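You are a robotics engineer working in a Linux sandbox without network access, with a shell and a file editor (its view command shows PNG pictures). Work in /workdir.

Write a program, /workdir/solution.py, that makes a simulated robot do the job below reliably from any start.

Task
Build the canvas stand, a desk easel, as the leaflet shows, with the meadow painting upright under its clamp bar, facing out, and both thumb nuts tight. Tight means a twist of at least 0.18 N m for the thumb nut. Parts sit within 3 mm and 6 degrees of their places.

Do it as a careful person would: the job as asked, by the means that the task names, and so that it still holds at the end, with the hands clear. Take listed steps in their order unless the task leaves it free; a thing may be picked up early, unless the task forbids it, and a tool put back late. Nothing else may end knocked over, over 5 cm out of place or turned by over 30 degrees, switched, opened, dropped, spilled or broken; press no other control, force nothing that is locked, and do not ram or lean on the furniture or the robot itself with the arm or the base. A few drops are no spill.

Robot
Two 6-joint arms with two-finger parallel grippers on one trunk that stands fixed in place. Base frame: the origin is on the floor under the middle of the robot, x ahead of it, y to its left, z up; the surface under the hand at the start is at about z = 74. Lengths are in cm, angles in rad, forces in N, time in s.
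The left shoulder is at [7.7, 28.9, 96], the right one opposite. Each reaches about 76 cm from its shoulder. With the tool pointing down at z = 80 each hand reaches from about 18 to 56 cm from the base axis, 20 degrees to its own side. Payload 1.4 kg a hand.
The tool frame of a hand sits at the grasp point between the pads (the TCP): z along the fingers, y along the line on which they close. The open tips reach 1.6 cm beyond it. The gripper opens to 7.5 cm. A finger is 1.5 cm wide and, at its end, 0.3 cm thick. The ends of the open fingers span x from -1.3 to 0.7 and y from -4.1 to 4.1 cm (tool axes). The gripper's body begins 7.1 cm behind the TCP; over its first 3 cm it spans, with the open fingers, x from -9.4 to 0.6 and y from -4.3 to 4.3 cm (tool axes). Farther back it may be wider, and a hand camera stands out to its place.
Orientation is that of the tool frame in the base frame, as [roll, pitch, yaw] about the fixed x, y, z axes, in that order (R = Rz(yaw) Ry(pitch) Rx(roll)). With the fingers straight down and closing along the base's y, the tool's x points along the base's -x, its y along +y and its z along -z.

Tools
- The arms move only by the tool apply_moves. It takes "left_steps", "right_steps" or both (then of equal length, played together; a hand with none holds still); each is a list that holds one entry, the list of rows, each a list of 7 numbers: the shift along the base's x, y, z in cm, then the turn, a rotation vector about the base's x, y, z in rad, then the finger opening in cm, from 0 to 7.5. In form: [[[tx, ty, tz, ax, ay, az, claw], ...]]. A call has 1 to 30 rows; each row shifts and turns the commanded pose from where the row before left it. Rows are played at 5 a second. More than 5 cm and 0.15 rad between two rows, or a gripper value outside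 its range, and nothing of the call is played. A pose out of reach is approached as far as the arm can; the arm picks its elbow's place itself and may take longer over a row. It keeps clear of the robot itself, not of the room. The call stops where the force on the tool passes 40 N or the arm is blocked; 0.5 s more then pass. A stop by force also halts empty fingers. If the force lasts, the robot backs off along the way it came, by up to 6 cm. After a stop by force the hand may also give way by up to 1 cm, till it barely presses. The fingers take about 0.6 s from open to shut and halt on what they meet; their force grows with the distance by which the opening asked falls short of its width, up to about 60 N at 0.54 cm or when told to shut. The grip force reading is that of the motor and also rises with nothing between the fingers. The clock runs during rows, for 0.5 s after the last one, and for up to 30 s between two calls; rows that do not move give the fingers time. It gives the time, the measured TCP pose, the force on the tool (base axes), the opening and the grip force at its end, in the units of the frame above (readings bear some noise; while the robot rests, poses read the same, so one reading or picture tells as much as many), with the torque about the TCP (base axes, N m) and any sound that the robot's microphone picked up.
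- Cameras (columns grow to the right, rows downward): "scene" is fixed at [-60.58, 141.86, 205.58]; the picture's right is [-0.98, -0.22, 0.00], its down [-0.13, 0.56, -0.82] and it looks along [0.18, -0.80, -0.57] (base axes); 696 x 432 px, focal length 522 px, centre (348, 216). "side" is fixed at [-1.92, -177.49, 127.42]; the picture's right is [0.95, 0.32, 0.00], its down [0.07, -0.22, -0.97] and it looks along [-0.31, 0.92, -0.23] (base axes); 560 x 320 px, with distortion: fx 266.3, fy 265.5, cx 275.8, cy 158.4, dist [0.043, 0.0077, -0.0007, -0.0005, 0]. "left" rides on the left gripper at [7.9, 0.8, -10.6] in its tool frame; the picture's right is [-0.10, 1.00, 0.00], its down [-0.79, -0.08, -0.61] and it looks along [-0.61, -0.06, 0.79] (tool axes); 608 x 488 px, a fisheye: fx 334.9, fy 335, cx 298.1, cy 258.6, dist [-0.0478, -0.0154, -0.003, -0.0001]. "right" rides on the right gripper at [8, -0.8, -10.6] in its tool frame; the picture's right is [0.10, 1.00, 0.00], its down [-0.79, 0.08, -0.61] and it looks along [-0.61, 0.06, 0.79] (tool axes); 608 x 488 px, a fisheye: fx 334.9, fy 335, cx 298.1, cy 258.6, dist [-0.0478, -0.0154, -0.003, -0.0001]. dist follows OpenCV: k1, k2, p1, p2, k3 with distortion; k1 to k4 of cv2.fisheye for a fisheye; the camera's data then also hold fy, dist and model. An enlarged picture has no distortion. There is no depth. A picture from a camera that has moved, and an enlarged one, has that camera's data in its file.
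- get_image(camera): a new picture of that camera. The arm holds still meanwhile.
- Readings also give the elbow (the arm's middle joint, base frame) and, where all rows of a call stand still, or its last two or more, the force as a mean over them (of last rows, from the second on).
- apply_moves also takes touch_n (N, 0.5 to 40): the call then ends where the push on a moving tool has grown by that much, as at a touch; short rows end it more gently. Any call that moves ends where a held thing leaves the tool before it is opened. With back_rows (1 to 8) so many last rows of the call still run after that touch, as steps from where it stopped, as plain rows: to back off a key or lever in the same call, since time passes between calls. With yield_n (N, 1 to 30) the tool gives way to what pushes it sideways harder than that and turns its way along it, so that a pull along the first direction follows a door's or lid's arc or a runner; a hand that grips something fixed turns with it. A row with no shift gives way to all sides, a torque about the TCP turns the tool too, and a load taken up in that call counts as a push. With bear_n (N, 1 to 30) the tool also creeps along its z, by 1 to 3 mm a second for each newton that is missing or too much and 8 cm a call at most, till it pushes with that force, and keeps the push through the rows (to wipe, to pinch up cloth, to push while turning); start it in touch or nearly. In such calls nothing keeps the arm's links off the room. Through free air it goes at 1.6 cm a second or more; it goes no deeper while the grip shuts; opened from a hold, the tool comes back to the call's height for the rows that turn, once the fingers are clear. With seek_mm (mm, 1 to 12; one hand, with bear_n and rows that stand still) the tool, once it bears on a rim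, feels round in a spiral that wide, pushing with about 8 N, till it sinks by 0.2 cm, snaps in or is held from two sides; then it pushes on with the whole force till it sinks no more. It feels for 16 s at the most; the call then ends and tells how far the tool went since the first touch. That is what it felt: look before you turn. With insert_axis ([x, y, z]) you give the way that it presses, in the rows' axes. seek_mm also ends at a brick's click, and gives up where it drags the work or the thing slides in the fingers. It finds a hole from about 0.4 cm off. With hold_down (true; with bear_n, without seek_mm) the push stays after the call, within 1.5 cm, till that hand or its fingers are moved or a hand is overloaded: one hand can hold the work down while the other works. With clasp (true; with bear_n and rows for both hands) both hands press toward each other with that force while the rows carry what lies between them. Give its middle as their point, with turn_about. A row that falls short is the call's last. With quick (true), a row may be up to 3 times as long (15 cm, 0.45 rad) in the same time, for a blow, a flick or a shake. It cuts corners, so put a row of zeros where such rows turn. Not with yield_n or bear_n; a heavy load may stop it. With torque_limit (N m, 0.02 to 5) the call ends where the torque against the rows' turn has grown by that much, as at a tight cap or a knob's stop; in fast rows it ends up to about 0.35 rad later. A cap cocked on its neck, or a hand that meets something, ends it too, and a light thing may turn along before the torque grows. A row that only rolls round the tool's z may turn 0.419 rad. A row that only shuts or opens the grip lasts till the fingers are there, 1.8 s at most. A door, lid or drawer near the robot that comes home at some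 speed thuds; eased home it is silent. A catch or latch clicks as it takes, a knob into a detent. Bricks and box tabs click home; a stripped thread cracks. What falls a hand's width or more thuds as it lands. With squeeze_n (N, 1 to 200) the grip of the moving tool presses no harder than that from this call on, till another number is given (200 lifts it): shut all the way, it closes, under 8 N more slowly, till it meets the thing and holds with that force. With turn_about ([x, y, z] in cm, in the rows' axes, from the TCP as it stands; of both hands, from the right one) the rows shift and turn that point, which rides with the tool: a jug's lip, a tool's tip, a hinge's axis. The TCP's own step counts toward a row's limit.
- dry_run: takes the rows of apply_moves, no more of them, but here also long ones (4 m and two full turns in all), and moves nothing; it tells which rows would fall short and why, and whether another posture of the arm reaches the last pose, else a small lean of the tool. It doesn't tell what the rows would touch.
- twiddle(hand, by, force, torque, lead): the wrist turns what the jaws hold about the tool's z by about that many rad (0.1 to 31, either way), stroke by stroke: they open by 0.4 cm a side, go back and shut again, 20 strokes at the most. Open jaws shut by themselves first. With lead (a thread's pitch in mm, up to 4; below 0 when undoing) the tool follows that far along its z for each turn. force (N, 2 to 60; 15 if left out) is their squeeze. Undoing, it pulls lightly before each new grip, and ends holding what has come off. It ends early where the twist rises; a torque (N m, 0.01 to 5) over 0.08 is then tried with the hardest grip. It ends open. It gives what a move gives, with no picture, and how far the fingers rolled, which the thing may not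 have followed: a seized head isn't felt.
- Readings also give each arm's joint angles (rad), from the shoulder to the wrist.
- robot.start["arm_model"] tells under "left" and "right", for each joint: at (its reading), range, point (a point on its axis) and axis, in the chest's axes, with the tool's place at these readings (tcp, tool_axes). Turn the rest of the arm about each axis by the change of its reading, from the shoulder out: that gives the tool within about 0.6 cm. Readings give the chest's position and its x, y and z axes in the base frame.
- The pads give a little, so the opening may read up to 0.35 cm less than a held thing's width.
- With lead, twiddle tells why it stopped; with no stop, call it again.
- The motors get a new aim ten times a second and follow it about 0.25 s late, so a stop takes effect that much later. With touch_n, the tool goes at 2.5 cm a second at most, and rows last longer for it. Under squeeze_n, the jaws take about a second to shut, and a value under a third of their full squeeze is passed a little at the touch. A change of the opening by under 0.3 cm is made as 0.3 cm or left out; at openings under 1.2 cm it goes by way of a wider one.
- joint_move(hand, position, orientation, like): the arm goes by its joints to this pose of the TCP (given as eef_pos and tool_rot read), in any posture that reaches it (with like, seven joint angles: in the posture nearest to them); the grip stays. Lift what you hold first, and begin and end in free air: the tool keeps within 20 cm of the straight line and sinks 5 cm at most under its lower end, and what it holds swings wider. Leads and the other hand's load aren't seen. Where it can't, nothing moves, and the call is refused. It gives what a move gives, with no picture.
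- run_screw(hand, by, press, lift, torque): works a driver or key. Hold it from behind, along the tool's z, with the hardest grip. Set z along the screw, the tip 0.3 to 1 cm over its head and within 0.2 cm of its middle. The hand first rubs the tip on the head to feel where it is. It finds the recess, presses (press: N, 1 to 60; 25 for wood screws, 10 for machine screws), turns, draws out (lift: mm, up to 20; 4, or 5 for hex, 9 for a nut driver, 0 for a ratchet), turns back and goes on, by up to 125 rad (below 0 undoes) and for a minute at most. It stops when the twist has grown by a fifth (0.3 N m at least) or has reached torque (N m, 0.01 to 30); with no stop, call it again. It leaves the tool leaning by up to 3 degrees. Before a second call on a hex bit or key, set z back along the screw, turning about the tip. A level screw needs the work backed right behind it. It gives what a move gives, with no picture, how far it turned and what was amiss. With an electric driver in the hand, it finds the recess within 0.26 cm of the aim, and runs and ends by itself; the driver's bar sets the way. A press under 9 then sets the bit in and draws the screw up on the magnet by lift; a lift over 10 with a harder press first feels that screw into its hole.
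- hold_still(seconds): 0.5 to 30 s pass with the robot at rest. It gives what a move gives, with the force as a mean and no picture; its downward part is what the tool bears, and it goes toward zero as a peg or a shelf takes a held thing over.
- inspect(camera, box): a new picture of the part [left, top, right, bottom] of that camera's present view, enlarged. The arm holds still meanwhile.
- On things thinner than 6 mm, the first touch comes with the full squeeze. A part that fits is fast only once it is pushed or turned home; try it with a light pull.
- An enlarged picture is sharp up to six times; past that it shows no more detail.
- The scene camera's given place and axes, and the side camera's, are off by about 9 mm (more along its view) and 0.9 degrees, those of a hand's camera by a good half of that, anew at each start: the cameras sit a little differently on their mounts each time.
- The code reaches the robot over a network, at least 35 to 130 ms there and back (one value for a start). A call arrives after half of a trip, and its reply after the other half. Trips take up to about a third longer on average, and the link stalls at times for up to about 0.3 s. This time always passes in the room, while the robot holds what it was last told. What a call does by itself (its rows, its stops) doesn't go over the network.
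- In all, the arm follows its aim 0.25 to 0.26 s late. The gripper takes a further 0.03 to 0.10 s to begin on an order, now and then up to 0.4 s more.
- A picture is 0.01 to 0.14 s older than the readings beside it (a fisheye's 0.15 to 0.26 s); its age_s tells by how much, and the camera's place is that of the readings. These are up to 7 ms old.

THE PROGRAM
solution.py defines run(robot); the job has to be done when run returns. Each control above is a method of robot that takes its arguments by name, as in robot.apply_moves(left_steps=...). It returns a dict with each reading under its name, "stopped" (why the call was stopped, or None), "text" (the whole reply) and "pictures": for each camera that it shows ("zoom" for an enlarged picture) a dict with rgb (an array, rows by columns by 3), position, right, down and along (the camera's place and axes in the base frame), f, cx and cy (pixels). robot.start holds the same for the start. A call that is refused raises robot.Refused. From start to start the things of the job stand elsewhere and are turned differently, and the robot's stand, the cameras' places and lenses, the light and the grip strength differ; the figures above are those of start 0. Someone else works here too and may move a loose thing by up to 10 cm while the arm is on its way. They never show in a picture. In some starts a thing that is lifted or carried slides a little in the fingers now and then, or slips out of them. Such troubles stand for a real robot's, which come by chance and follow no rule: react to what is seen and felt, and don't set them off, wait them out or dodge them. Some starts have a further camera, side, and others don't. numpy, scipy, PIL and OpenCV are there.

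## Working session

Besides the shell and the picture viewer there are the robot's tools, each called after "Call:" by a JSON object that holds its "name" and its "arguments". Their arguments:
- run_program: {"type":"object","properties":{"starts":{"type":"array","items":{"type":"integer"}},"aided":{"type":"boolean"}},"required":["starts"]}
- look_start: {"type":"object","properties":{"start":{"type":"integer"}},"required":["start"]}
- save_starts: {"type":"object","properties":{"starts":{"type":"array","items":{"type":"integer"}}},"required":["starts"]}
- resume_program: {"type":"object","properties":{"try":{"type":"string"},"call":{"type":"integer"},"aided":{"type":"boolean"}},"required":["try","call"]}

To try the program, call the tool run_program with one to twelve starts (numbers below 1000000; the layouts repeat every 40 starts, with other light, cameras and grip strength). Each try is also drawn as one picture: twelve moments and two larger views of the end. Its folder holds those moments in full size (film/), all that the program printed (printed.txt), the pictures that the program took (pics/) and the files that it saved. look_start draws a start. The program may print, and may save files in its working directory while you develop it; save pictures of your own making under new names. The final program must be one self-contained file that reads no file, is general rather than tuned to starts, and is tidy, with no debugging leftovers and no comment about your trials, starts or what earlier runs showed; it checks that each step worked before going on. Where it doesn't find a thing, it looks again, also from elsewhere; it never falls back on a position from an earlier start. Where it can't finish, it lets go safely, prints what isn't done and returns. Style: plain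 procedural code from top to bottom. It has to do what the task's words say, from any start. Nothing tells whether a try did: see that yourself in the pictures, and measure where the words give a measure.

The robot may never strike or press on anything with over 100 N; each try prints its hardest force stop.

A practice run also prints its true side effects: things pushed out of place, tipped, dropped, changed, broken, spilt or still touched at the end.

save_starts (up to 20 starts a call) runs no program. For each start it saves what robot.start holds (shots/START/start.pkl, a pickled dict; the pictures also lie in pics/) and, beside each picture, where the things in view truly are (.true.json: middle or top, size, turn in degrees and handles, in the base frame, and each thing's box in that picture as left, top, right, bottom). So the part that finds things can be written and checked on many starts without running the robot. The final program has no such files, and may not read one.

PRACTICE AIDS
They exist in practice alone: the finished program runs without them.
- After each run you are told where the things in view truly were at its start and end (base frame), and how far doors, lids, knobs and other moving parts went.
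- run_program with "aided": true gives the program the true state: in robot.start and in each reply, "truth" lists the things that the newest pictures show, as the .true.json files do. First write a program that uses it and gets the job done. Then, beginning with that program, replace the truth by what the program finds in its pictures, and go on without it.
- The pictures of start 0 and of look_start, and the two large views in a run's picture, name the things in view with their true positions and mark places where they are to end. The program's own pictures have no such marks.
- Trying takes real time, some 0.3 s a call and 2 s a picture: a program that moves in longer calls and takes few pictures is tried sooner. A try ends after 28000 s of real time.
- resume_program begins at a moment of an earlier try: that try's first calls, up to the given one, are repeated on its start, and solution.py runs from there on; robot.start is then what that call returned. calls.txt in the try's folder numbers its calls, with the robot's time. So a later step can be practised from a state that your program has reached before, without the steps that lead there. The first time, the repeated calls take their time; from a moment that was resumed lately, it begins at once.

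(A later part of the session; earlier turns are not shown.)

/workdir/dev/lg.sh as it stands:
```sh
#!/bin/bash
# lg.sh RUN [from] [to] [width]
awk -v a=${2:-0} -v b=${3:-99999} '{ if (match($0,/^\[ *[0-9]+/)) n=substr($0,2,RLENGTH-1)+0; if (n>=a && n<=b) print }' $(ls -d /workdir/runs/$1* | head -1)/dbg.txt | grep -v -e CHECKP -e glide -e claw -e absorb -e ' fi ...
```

View /workdir/tmp/b.png

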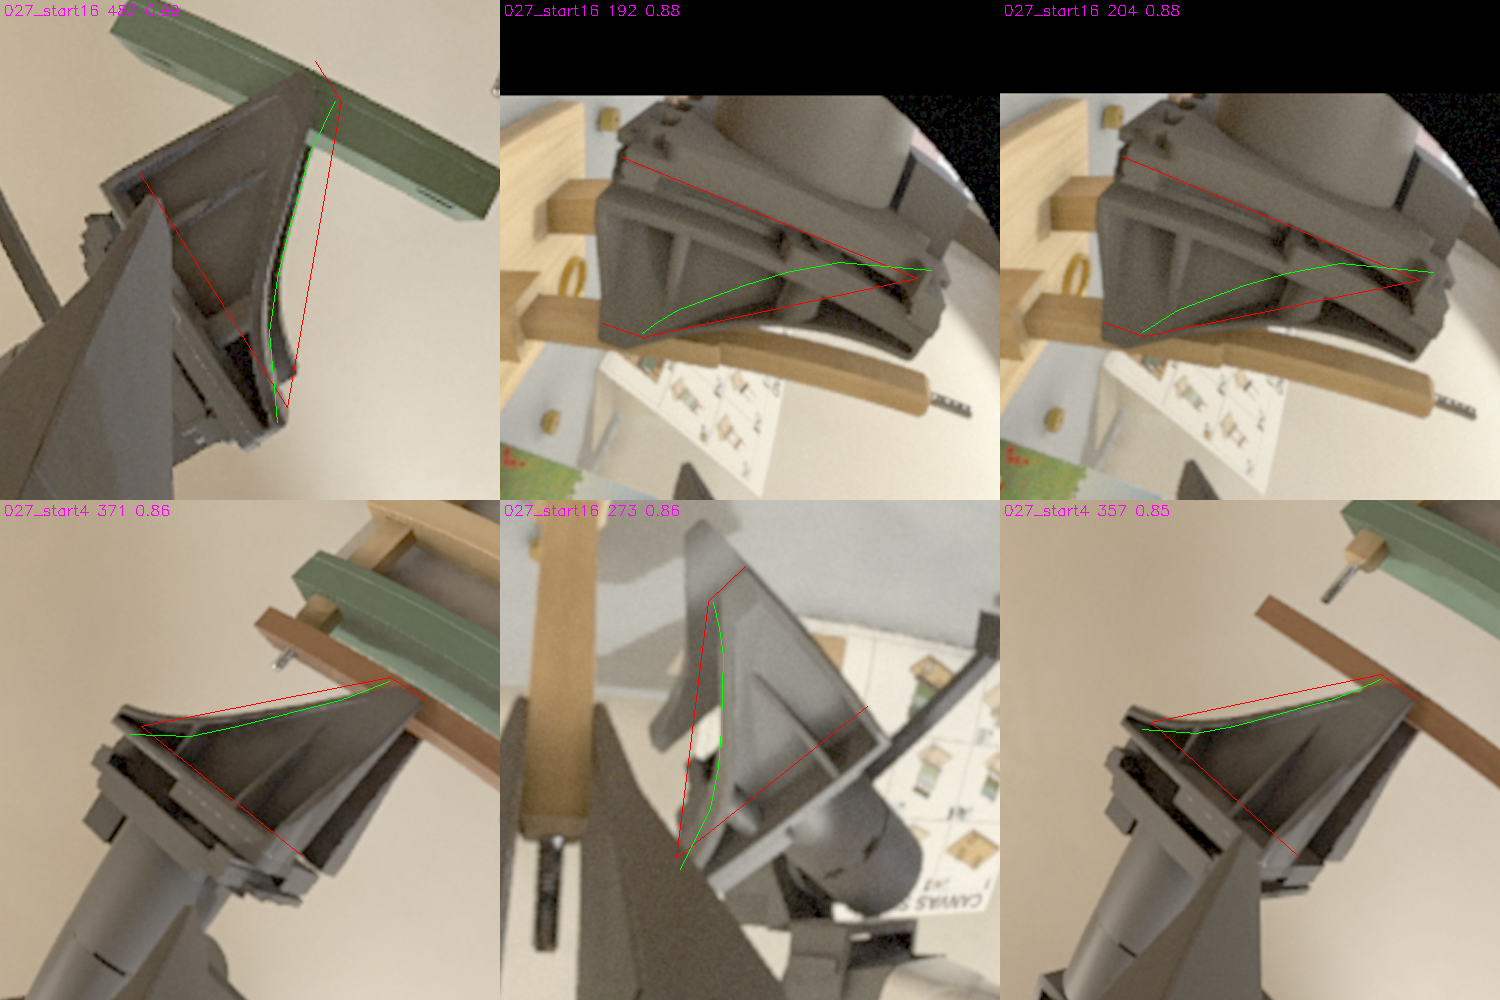

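```bash
cd /workdir && sed -i 's#$(ls -d /workdir/runs/$1\* | head -1)#$( [ -d /workdir/runs/$1 ] \&\& echo /workdir/runs/$1 || ls -d /workdir/runs/$1* | head -1)#' dev/lg.sh; echo START5; bash dev/lg.sh 027_start5 100 380 130 | grep -v "line_up\|view\|   sink" | head -50; echo START14; bash dev/lg.sh 027_start14 200 410 130 | grep -v "line_up\|view\|   sink" | head -40
```

```text
START5
[ 111  219.9]    after sink [0.03 0.   3.69]
[ 124  231.3]    after sink [-0.01 -0.03  3.66]
[ 137  242.6]    after sink [-0.11  0.1   3.63]
[ 149  253.0]    after sink [ 0.11 -0.12  3.63]
[ 161  263.9]    after sink [ 0.23 -0.13  3.61]
[ 174  275.2]    after sink [-0.11  0.1   3.61]
[ 187  286.7]    after sink [0.05 0.19 3.62]
[ 199  297.1]    after sink [0.13 0.21 3.6 ]
[ 211  307.7]    after sink [-0.03 -0.28  3.62]
[ 212  310.1] < mount upright 1 TROUBLE the upright 1 does not go onto its place
[ 212  310.1] PRINT Setback: the upright 1 does not go onto its place.
[ 212  310.1] > mount upright 1
[ 216  313.6] < post_watcher upright 1 True 3.5s
[ 230  325.1]    after sink [-0.03  0.07  3.65]
[ 243  336.3]    after sink [0.23 0.02 3.66]
[ 256  348.2]    after sink [0.03 0.06 3.64]
[ 269  359.6]    after sink [ 0.21 -0.18  3.63]
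[ 281  370.2]    after sink [ 0.27 -0.15  3.65]
[ 294  382.0]    after sink [-0.15 -0.06  3.61]
[ 308  394.5]    after sink [ 0.08 -0.28  3.65]
[ 321  406.0]    after sink [ 0.38 -0.08  3.63]
[ 333  416.6]    after sink [-0.13 -0.18  3.62]
[ 334  419.0] < mount upright 1 TROUBLE the upright 1 does not go onto its place
[ 334  419.0] PRINT Setback: the upright 1 does not go onto its place.
[ 334  419.0] > mount upright 1
[ 334  419.0] > hand_over upright 1
[ 351  453.1] > hand_over upright 1
[ 373  504.1] < post_watcher upright 1 True 13.5s
START14
[ 210  433.7] < post_watcher ledge True 5.2s
[ 226  449.0]    after sink [ 3.02 -3.18 19.83  2.94 -2.55 21.  ]
[ 243  465.2]    after sink [ 3.04 -3.2  19.83  2.96 -2.56 21.04]
[ 261  484.6]    after sink [ 3.03 -3.19 19.8   2.95 -2.54 21.02]
[ 279  504.1]    after sink [ 3.03 -3.17 19.79  2.95 -2.52 21.01]
[ 297  524.2]    after sink [ 3.05 -3.17 19.77  2.97 -2.52 21.  ]
[ 314  540.2]    after sink [ 3.03 -3.16 19.76  2.95 -2.51 20.99]
[ 332  559.7]    after sink [ 3.03 -3.16 19.75  2.94 -2.5  20.99]
[ 350  579.8]    after sink [ 3.02 -3.15 19.73  2.93 -2.51 20.99]
[ 367  598.9]    after sink [ 3.01 -3.14 19.72  2.93 -2.5  21.  ]
[ 368  600.7] < mount ledge TROUBLE the ledge does not go onto its place
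[ 368  600.7] PRINT Setback: the ledge does not go onto its place.
[ 370  604.3] > mount ledge
[ 374  610.3] < post_watcher ledge True 10.0s
[ 397  640.0] STOPPED apply_moves stopped in row 3 (left hand): the force on the tool changed by as much as was asked; the command
[ 400  641.1]    after sink [-0.05  0.07 -0.07 -0.05  0.04 -0.11]
[ 403  646.4] < mount ledge  78.6s
[ 403  646.4] > mount back rail
[ 403  646.4] > take right back rail 322
```

```bash
cd /workdir; wc -l src/*.py; ls runs | tail -20; cat src/1_geometry.py src/2_shapes.py src/3_arms.py
```

```text
   127 src/1_geometry.py
   202 src/2_shapes.py
    80 src/3_arms.py
   134 src/4_estimate.py
   383 src/5_vision.py
   132 src/6_planning.py
   209 src/6b_grips.py
   129 src/7_motion.py
   533 src/8_steps.py
   198 src/8b_mount.py
    83 src/8c_screw.py
    65 src/9_main.py
  2275 total
024_start1
024_start14
024_start16
024_start17
024_start6
024_start8
025_start1
026_start16
027_start1
027_start14
027_start16
027_start17
027_start2
027_start21
027_start25
027_start3
027_start4
027_start5
027_start6
027_start7
"""Build the canvas stand with the meadow painting in it.

The hand cameras find the parts by fitting their shapes to the pictures; the same fits calibrate
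both arms.  A small planner picks arms, grasps and paths.  Every step is checked by sight or feel.
Lengths are in cm, angles in rad, forces in N; poses are 4 x 4 matrices and may come in stacks.
"""
from contextlib import suppress
from copy import deepcopy
from types import SimpleNamespace

import cv2
import numpy as np
from scipy.spatial.transform import Rotation

PI = np.pi
EYE = np.eye(4)
HANDS = ("left", "right")
OTHER = {"left": "right", "right": "left"}
SIDE = {"left": 1, "right": -1}
TABLE_Z = 74.0

S = SimpleNamespace()  # everything the program knows; filled by begin()


class Trouble(Exception):
    """A step did not work out; the text says what went wrong."""


# ------------------------------------------------------------------------------------ geometry

def length(v):
    return np.sqrt((np.asarray(v) ** 2).sum(-1))


def unit(v):
    return np.asarray(v) / (length(v)[..., None] + 1e-12)


def dot(a, b):
    return (a * b).sum(-1)


def skew(v):
    return np.cross(np.eye(3), np.asarray(v)[..., None, :])


def nudge(step):
    """Pose from six numbers: a rotation vector and a shift."""
    step = np.asarray(step, float)
    angle = length(step[..., :3])[..., None, None]
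    K = skew(unit(step[..., :3]))
    T = np.zeros(step.shape[:-1] + (4, 4))
    T[..., :3, :3] = np.eye(3) + np.sin(angle) * K + (1 - np.cos(angle)) * (K @ K)
    T[..., :3, 3] = step[..., 3:]
    T[..., 3, 3] = 1
    return T


def step_of(T):
    """The six numbers that nudge() turns into this pose."""
    turn = Rotation.from_matrix(T[..., :3, :3].reshape(-1, 3, 3)).as_rotvec()
    return np.concatenate([turn.reshape(T.shape[:-2] + (3,)), T[..., :3, 3]], -1)


def at(x=0.0, y=0.0, z=0.0):
    place = np.stack(np.broadcast_arrays(x, y, z), -1)
    T = np.tile(EYE, place.shape[:-1] + (1, 1))
    T[..., :3, 3] = place
    return T


def turn(axis, angle):
    """Rotation about the x, y or z axis (0, 1 or 2)."""
    i, j = (axis + 1) % 3, (axis + 2) % 3
    T = np.tile(EYE, np.shape(angle) + (1, 1))
    T[..., i, i] = T[..., j, j] = np.cos(angle)
    T[..., j, i] = np.sin(angle)
    T[..., i, j] = -T[..., j, i]
    return T


def inv(T):
    out = np.array(T)
    out[..., :3, :3] = np.swapaxes(T[..., :3, :3], -1, -2)
    out[..., :3, 3] = -(out[..., :3, :3] @ T[..., :3, 3:])[..., 0]
    return out


def rotated(T, vectors):
    return vectors @ np.swapaxes(T[..., :3, :3], -1, -2)


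def placed(T, points):
    return rotated(T, points) + T[..., None, :3, 3]


def adjoint(T):
    """Carries a small step from the axes of T to the axes that T is given in."""
    R = T[:3, :3]
    return np.block([[R, np.zeros((3, 3))], [skew(T[:3, 3]) @ R, R]])


def aimed(place, z, x):
    """Pose whose z points along z, with its x as near to x as can be."""
    place, z, x = np.broadcast_arrays(place, unit(z), x)
    x = unit(x - z * dot(x, z)[..., None])
    T = np.tile(EYE, z.shape[:-1] + (1, 1))
    T[..., :3, :] = np.stack([x, np.cross(z, x), z, place], -1)
    return T


def between(A, B, share):
    """Poses on the straight way from A to B."""
    return A @ nudge(np.multiply.outer(share, step_of(inv(A) @ B)))


def apart(A, B):
    """Distance and angle between poses."""
    step = step_of(inv(A) @ B)
    return length(step[..., 3:]), length(step[..., :3])


def grid(*ranges):
    """Every combination of the values, as one flat array for each range."""
    return [a.ravel() for a in np.meshgrid(*ranges, indexing="ij")]


# ------------------------------------------------------------------------------------ the things

# Colours as (brightness, red over green, green over blue) in logarithms, relative to the table.
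COLOURS = {
    "table": ((-0.15, 0.02, 0.03), (0.35, 0.06, 0.08)),
    "wood": ((0.10, 0.22, 0.41), (0.42, 0.065, 0.11)),
    "walnut": ((-0.62, 0.42, 0.33), (0.42, 0.10, 0.14)),
    "green": ((-0.35, -0.22, 0.25), (0.45, 0.08, 0.10)),
    "brass": ((-0.20, 0.26, 0.92), (0.55, 0.10, 0.21)),
    "meadow": ((-0.30, -0.17, 0.76), (0.45, 0.12, 0.23)),
    "sky": ((0.00, -0.20, -0.15), (0.40, 0.09, 0.09)),
    "paper": ((0.60, 0.04, 0.08), (0.25, 0.06, 0.08)),
    "dark": ((-1.30, 0.00, 0.00), (0.35, 0.10, 0.12)),
}
CLASSES = list(COLOURS) + ["pale", None]
ZERO = np.zeros(3)
X, Y, Z = np.eye(3)


def line(a, b, out, face, other=ZERO, radius=0.0, colour=None, gap=0.9):
    """Samples along an edge: centre, tangent, outward, the two face normals, radius, colour."""
    a, b = np.array(a, float), np.array(b, float)
    count = int(np.clip(length(b - a) / gap + 1, 2, 16))
    rim = min(0.25, 0.25 * length(b - a)) * unit(b - a)
    return [np.r_[p, unit(b - a), out, face, other, radius, CLASSES.index(colour)]
            for p in np.linspace(a + rim, b - rim, count)]


def circle(centre, radius, face, outward, colour, round_off=0.0, count=20):
    """Samples round the outer (outward 1) or the inner (outward -1) rim of a flat face."""
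    rows = []
    for a in np.arange(count) * 2 * PI / count:
        ray = np.array([np.cos(a), np.sin(a), 0])
        wall = ray if outward > 0 and not round_off else ZERO
        rows.append(np.r_[centre + radius * ray, np.cross(Z, ray), outward * ray, face, wall, round_off,
                          CLASSES.index(colour)])
    return rows


def moved(rows, T):
    rows = np.array(rows)
    vectors = rotated(T, rows[:, 3:15].reshape(-1, 3)).reshape(-1, 12)
    return list(np.hstack([placed(T, rows[:, :3]), vectors, rows[:, 15:]]))


def box(T, size, colour, bevel=0.03):
    half, rows = np.array(size) / 2, []
    for k, a, b in zip(*grid(range(3), (-1, 1), (-1, 1))):
        along, face, other = np.eye(3)[k], a * np.eye(3)[k - 1], b * np.eye(3)[k - 2]
        mid = (face + other) * (half - bevel)
        rows += line(mid - along * half, mid + along * half, unit(face + other), face, other, bevel, colour)
    return SimpleNamespace(pose=T, half=half, corner=0.0, rows=moved(rows, T))


def drum(low, high, radius, colour):
    rows = circle(high * Z, radius, Z, 1, colour) + circle(low * Z, radius, -Z, 1, colour)
    if radius < 0.5:
        rows = []
    for face, other in ((X, Y), (Y, -X), (-X, -Y), (-Y, X)):
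        rows += line(low * Z, high * Z, unit(face + other), face, other, radius, colour, 0.5)
    half = np.array([radius, radius, (high - low) / 2])
    return SimpleNamespace(pose=at(z=(low + high) / 2), half=half, corner=radius, rows=rows)


def square_hole(T, wide, deep, colour, face=Z):
    rows = []
    for out, along in ((X, Y), (-X, Y), (Y, X), (-Y, X)):
        half = np.array([wide, deep, 0]) / 2
        rows += line((-out - along) * half, (-out + along) * half, out, face, colour=colour, gap=0.5)
    return moved(rows, T)


def depth_to(poses, half, corner, points):
    """Signed distance of points (..., n, 3) from each of k solids, as (..., k, n)."""
    local = np.abs(placed(inv(poses), points[..., None, :, :])) - half[:, None]
    a, b = local[..., 0] + corner[:, None], local[..., 1] + corner[:, None]
    flat = np.hypot(np.maximum(a, 0), np.maximum(b, 0)) + np.minimum(np.maximum(a, b), 0) - corner[:, None]
    tall = local[..., 2]
    return np.hypot(np.maximum(flat, 0), np.maximum(tall, 0)) + np.minimum(np.maximum(flat, tall), 0)


def shape(solids, marks=(), lies=(EYE,), twins=(EYE,), flip=None):
    """A rigid thing.  lies: the ways it can rest on the table, the usual one first;
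    twins: the turns that leave it unchanged; flip: a turn that leaves it looking much the same."""
    form = SimpleNamespace(poses=np.array([s.pose for s in solids]), half=np.array([s.half for s in solids]),
                           corner=np.array([s.corner for s in solids]), twins=np.array(twins), flip=flip)
    rows = np.array([row for s in solids for row in s.rows])
    tips = rows[:, :3] + rows[:, 15:16] * unit(rows[:, 9:12] + rows[:, 12:15])
    form.skin = tips
    for k in (9, 12):
        beyond = tips + 0.2 * rows[:, k:k + 3] - 0.1 * rows[:, 21 - k:24 - k]
        keep = depth_to(form.poses, form.half, form.corner, beyond).min(0) > 0
        rows, tips = rows[keep], tips[keep]
    rows = np.vstack([rows, *marks])
    form.centre, form.tangent, form.out, form.face, form.other = rows[:, :15].reshape(-1, 5, 3).swapaxes(0, 1)
    form.radius, form.colour = rows[:, 15], rows[:, 16].astype(int)
    form.middle = (form.skin.min(0) + form.skin.max(0)) / 2
    form.reach = length(form.skin - form.middle).max()
    form.lies = []
    for way in lies:
        middle = rotated(way, form.middle)
        form.lies.append(at(-middle[0], -middle[1], TABLE_Z - rotated(way, form.skin)[:, 2].min()) @ way)
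    return form


def bar(size, offset, hole, colour, extra=(), **traits):
    """A cross bar; its origin is on the underside, midway between the two holes."""
    marks = []
    for x, (z, face) in ((x, top) for x in (-6, 6) for top in ((size[2], Z), (0, -Z))):
        if len(hole) == 2:
            marks += square_hole(at(x, 0, z), *hole, colour, face)
        else:
            marks += circle(np.array([x, 0, z]), hole[0] / 2, face, -1, colour, count=10)
    return shape([box(at(0, offset, size[2] / 2), size, colour), *extra], marks, **traits)


LEAN = np.radians(10)
RISE = at(0, 2.7, 6.2) @ turn(0, -LEAN)  # midway between the socket mouths, z along the uprights
RING = at(7.5, -5.68, 2.0)
REST_FLOOR = 0.8  # the painting stands this high in its rest
HALF_TURN = turn(2, PI)
ROLLS = turn(0, np.array([0, PI, PI / 2, -PI / 2]))
SPINS = turn(2, np.arange(24) * PI / 12)
LEAFLET_SHEET = at(0, -9.5, 0.2) @ turn(0, -PI / 6)


def finger_outline():
    """The edges of the open fingers that the hand's own camera sees against the table."""
    outer = ((0.54, 0.37, 1.35), (0.56, 0.62, -0.1), (0.58, 0.78, -1.15), (0.6, 1.33, -2.55), (0.63, 2.26, -4.85))
    inner = ((-1.17, 0.07, 1.1), (-1.5, 0.02, 0.45), (-2.85, 0.08, -1.2), (-4.2, 0.18, -2.6))
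    rows = []
    for side in (-1, 1):
        for corners, out in ((outer, side * Y), (inner, -side * Y)):
            corners = (np.array(corners) + 3.75 * Y) * (1, side, 1)
            for a, b in zip(corners, corners[1:]):
                rows += line(a, b, out, X, colour="dark", gap=0.3)
        rows += line((0.52, 3.8 * side, 1.5), (0.52, 4.05 * side, 1.5), Z, X, colour="dark")
    return rows


def all_shapes():
    sockets = [box(RISE @ at(x, 0, -2.3), (3.6, 2.7, 4.6), "wood", 0.08) for x in (-6, 6)]
    mouths = square_hole(RISE @ at(-6), 2.08, 1.28, "wood") + square_hole(RISE @ at(6), 2.08, 1.28, "wood")
    ring = [row for way in (1, -1) for row in circle(RING[:3, 3] + 0.3 * Z, 2.25, Z, way, "brass", 0.25)]
    # A long outward vector marks a soft border: it is judged by its colours and not fitted as an edge.
    scenery = (line((-8, -0.8, 7.3), (8, -0.8, 7.3), 5 * Z, -Y, colour="meadow", gap=1.5)
               + line((-8, -0.8, 13), (3, -0.8, 13), 4 * Z, -Y, colour="sky", gap=1.5)
               + line((-9, -0.8, 1), (-9, -0.8, 6), -1.5 * X, -Y, colour="meadow", gap=0.6)
               + line((9, -0.8, 1), (9, -0.8, 6), 1.5 * X, -Y, colour="meadow", gap=0.6))
    return {
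        "base": shape([box(at(z=1), (22, 17, 2), "wood", 0.15), *sockets], mouths + ring, flip=HALF_TURN),
        "upright": shape([box(at(z=6), (2, 1.2, 12), "wood", 0.08), box(at(z=16.35), (1.4, 1.2, 8.7), "wood", 0.08),
                          drum(20.7, 23.1, 0.3, None)], lies=[turn(0, -PI / 2), turn(1, PI / 2)],
                         twins=(EYE, HALF_TURN), flip=at(z=20.7) @ turn(0, PI)),
        "ledge": bar((20, 5.2, 1.4), -1.3, (2.08, 1.28), "walnut", lies=ROLLS, flip=at(y=-2.6) @ HALF_TURN,
                     extra=[box(at(0, -3.58, 1.75), (20, 0.64, 0.7), "walnut", 0.1)]),
        "back rail": bar((15.6, 2.7, 1.8), 0, (1.48, 1.28), "wood", lies=ROLLS[[0, 2]],
                         twins=(EYE, HALF_TURN)),
        "clamp bar": bar((15.6, 5.1, 1.4), -1.2, (1.48, 1.28), "green", lies=ROLLS, flip=at(y=-2.4) @ HALF_TURN,
                         extra=[box(at(0, y, -0.3), (15.6, 0.45, 0.6), "green") for y in (1.12, -3.52)]),
        "head rail": bar((15.6, 2.4, 1.2), 0, (0.8,), "walnut", lies=ROLLS[[0, 2]], twins=(EYE, HALF_TURN)),
        "nut": shape([drum(0.4, 1.4, 1.3, "brass"), drum(0, 0.4, 0.8, "brass")],
                     circle(1.4 * Z, 0.33, Z, -1, None, count=8) + circle(ZERO, 0.33, -Z, -1, None, count=8),
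                     lies=ROLLS[:3], twins=SPINS),
        "cup": shape([drum(0, 4.2, 1.85, "pale")], circle(4.2 * Z, 1.52, Z, -1, "pale"), lies=ROLLS[:3], twins=SPINS),
        "painting": shape([box(at(z=6.5), (18, 1.6, 13), None, 0.05)], scenery, lies=ROLLS[[0, 3, 2]]),
        "rest": shape([box(at(z=0.4), (12, 6, 0.8), "wood", 0.12)]
                      + [box(at(0, y, 1.8), (11, 1.0, 2), "wood", 0.12) for y in (-1.4, 1.4)]),
        "fingers": shape([box(at(-4.4, 0, -8.1), (10, 10, 2), None)], finger_outline()),
        "leaflet": shape([box(LEAFLET_SHEET @ at(0, 0.2, 15.05), (42, 0.4, 30.1), "paper")]),
    }


SHAPES = all_shapes()
KINDS = {"leaflet": "leaflet", "base": "base", "painting": "painting", "rest": "rest", "ledge": "ledge",
         "clamp bar": "clamp bar", "upright 1": "upright", "upright 2": "upright", "back rail": "back rail",
         "head rail": "head rail", "cup": "cup", "nut 1": "nut", "nut 2": "nut"}
UPRIGHTS = ("upright 1", "upright 2")
BARS = ("ledge", "back rail", "clamp bar", "head rail")
NUTS = ("nut 1", "nut 2")

SOCKET_DEPTH = 3.6
SHOULDER, NECK, STUD = np.array([12, 20.7, 23.1]) - SOCKET_DEPTH  # the steps of an upright, over its socket
PAINTING_TOP = 14.3
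THREAD = 0.7  # a nut slides down its stud to this height before the thread takes it
PIVOT = at(z=-SOCKET_DEPTH / 2)
LEANING = RISE @ PIVOT @ turn(0, -0.033) @ inv(PIVOT)  # the uprights sink back as far as their sockets allow
# Where each part ends up on the base, and the heights over that place at which it meets a closer fit.
SEATS = {
    "upright 1": (RISE @ at(-6, 0, -SOCKET_DEPTH), [SOCKET_DEPTH]),
    "upright 2": (RISE @ at(6, 0, -SOCKET_DEPTH), [SOCKET_DEPTH]),
    "ledge": (RISE, [STUD, NECK, SHOULDER]),
    "back rail": (LEANING @ at(z=SHOULDER), [STUD - SHOULDER, NECK - SHOULDER]),
    "painting": (RISE @ at(0, -2.2, 1.4), [0.7]),
    "clamp bar": (LEANING @ at(z=PAINTING_TOP), [STUD - PAINTING_TOP, NECK - PAINTING_TOP]),
    "head rail": (LEANING @ at(z=NECK), [STUD - NECK]),
    "nut 1": (LEANING @ at(-6, 0, NECK + 1.2), [STUD - NECK - 1.2]),
    "nut 2": (LEANING @ at(6, 0, NECK + 1.2), [STUD - NECK - 1.2]),
    "cup": (RING, [0.6]),
}


# ------------------------------------------------------------------------------------ the arms

JOINT_AXES = (2, 1, 1, 1, 2, 0)
LINKS = (EYE, at(2, 0, 0), at(0, 0, 26.4) @ turn(1, -PI / 2), at(24.5, 0, 6), at(7.4, 0, 0), EYE)
FLANGE = at(16.63, 0, -4.4) @ turn(1, PI / 2)
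UPPER_ARM, FOREARM, ELBOW_BEND = 26.4, np.hypot(24.5, 6), np.arctan2(6, 24.5)
JOINT_LOW = np.array([-2.0, -1.536, 0.035, -1.536, -1.536, -2.059])
JOINT_HIGH = np.array([2.0, 2.059, 3.054, 1.536, 1.536, 2.059])


def arm_frames(root, joints):
    """The frames of the six joints and of the tool."""
    frames, T = [], root
    for k, axis in enumerate(JOINT_AXES):
        T = T @ LINKS[k] @ turn(axis, joints[..., k])
        frames.append(T)
    return frames + [T @ FLANGE]


def arm_joints(root, T):
    """Joint angles for tool poses, and how far the wrist stays short of a stretched arm."""
    T = inv(root) @ T @ inv(FLANGE)
    wrist = T[..., :3, 3]
    yaw = np.arctan2(wrist[..., 1], wrist[..., 0])
    A = turn(2, -yaw) @ T
    pitch = np.arctan2(-A[..., 2, 0], A[..., 0, 0])
    out = A[..., 0, 3] - 2 - 7.4 * np.cos(pitch)
    up = wrist[..., 2] + 7.4 * np.sin(pitch)
    span = np.hypot(out, up)
    bend = np.arccos(np.clip((span ** 2 - UPPER_ARM ** 2 - FOREARM ** 2) / (2 * UPPER_ARM * FOREARM), -1, 1))
    shoulder = np.arctan2(out, up) - np.arctan2(FOREARM * np.sin(bend), UPPER_ARM + FOREARM * np.cos(bend))
    elbow = bend + ELBOW_BEND
    joints = [yaw, shoulder, elbow, pitch - shoulder - elbow + PI / 2,
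              np.arcsin(np.clip(A[..., 1, 0], -1, 1)), np.arctan2(-A[..., 1, 2], A[..., 1, 1])]
    return np.stack(joints, -1), UPPER_ARM + FOREARM - span


def read_joints(reply, hand):
    q, s = reply[hand + "_joint angles"], -SIDE[hand]
    return np.array([s * q[0], q[1], q[3], q[4], s * (PI / 2 - q[5]), s * q[6]])


def hand_balls():
    """Balls (centre, radius, finger side) that fill the gripper, in the tool's axes."""
    balls = []
    for z, back, radius in ((1.42, -1.1, 0.17), (0.6, -1.6, 0.24), (-0.3, -2.2, 0.33), (-1.3, -3.1, 0.45),
                            (-2.5, -4.2, 0.63), (-3.7, -5.4, 0.85), (-5.0, -6.9, 1.1), (-6.6, -9.9, 1.25)):
        for x, side in zip(*grid(np.linspace(back + radius, 0.6 - radius, 3 if z > 0 else 4), (-1, 1))):
            balls.append((x, side * radius, z, radius, side))
    balls += [(x, y, -8.2, 1.3, 0) for x, y in zip(*grid(np.linspace(-8.2, -0.6, 4), np.linspace(-4, 4, 4)))]
    balls += [(-0.3, y, -7.1, 0.8, 0) for y in np.linspace(-3, 3, 6)] + [(-4.4, 0, z, 3.2, 0) for z in (-11.5, -15)]
    balls += [(x, 0, -12, 0.7, 0) for x in (0, 1.5, 3, 4.5, 6)] + [(8.4, 0, -11.3, 1.9, 0)]
    return np.array(balls)


HAND_BALLS = hand_balls()
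PAD = np.array([-0.35, 0, 0.9])  # the middle of the pads' tips
ARM_BALLS = ((1, 0, 0, 4.5), (1, 0, 7, 3.8), (1, 0, 14, 4.0), (1, 0, 18, 4.0), (1, 0, 22, 4.2), (2, 0, 0, 5.0),
             (2, 4, 1, 4.3), (2, 4, 6, 3.8), (2, 9, 4, 4.5), (2, 14, 5, 4.0), (2, 19, 6, 3.5), (3, 0, 0, 4.0),
             (3, 4, 4, 3.5), (4, 0, 0, 3.3), (4, 0, 4.5, 3.3), (4, 0, 8, 3.3))  # joint, x, z, radius
BALL_RADII = np.r_[HAND_BALLS[:, 3], [ball[3] for ball in ARM_BALLS]]


def gripper_points(opening):
    return HAND_BALLS[:, :3] + np.multiply.outer(np.asarray(opening) / 2, HAND_BALLS[:, 4:] * Y)


def true_frames(hand, joints):
    """The frames of an arm at true joint angles, with the errors of its root and its flange."""
    frames = arm_frames(true_root(hand), joints)
    return frames[:-1] + [frames[-1] @ nudge(S.x[ARM_SLOT[hand]][12:18])]


def ball_centres(hand, joints, opening):
    """Where the balls of a whole arm are at these true joint angles."""
    frames = true_frames(hand, joints)
    links = [placed(frames[k], np.array([[x, 0, z]], float)) for k, x, z, _ in ARM_BALLS]
    return np.concatenate([placed(frames[-1], gripper_points(opening))] + links, -2)
```

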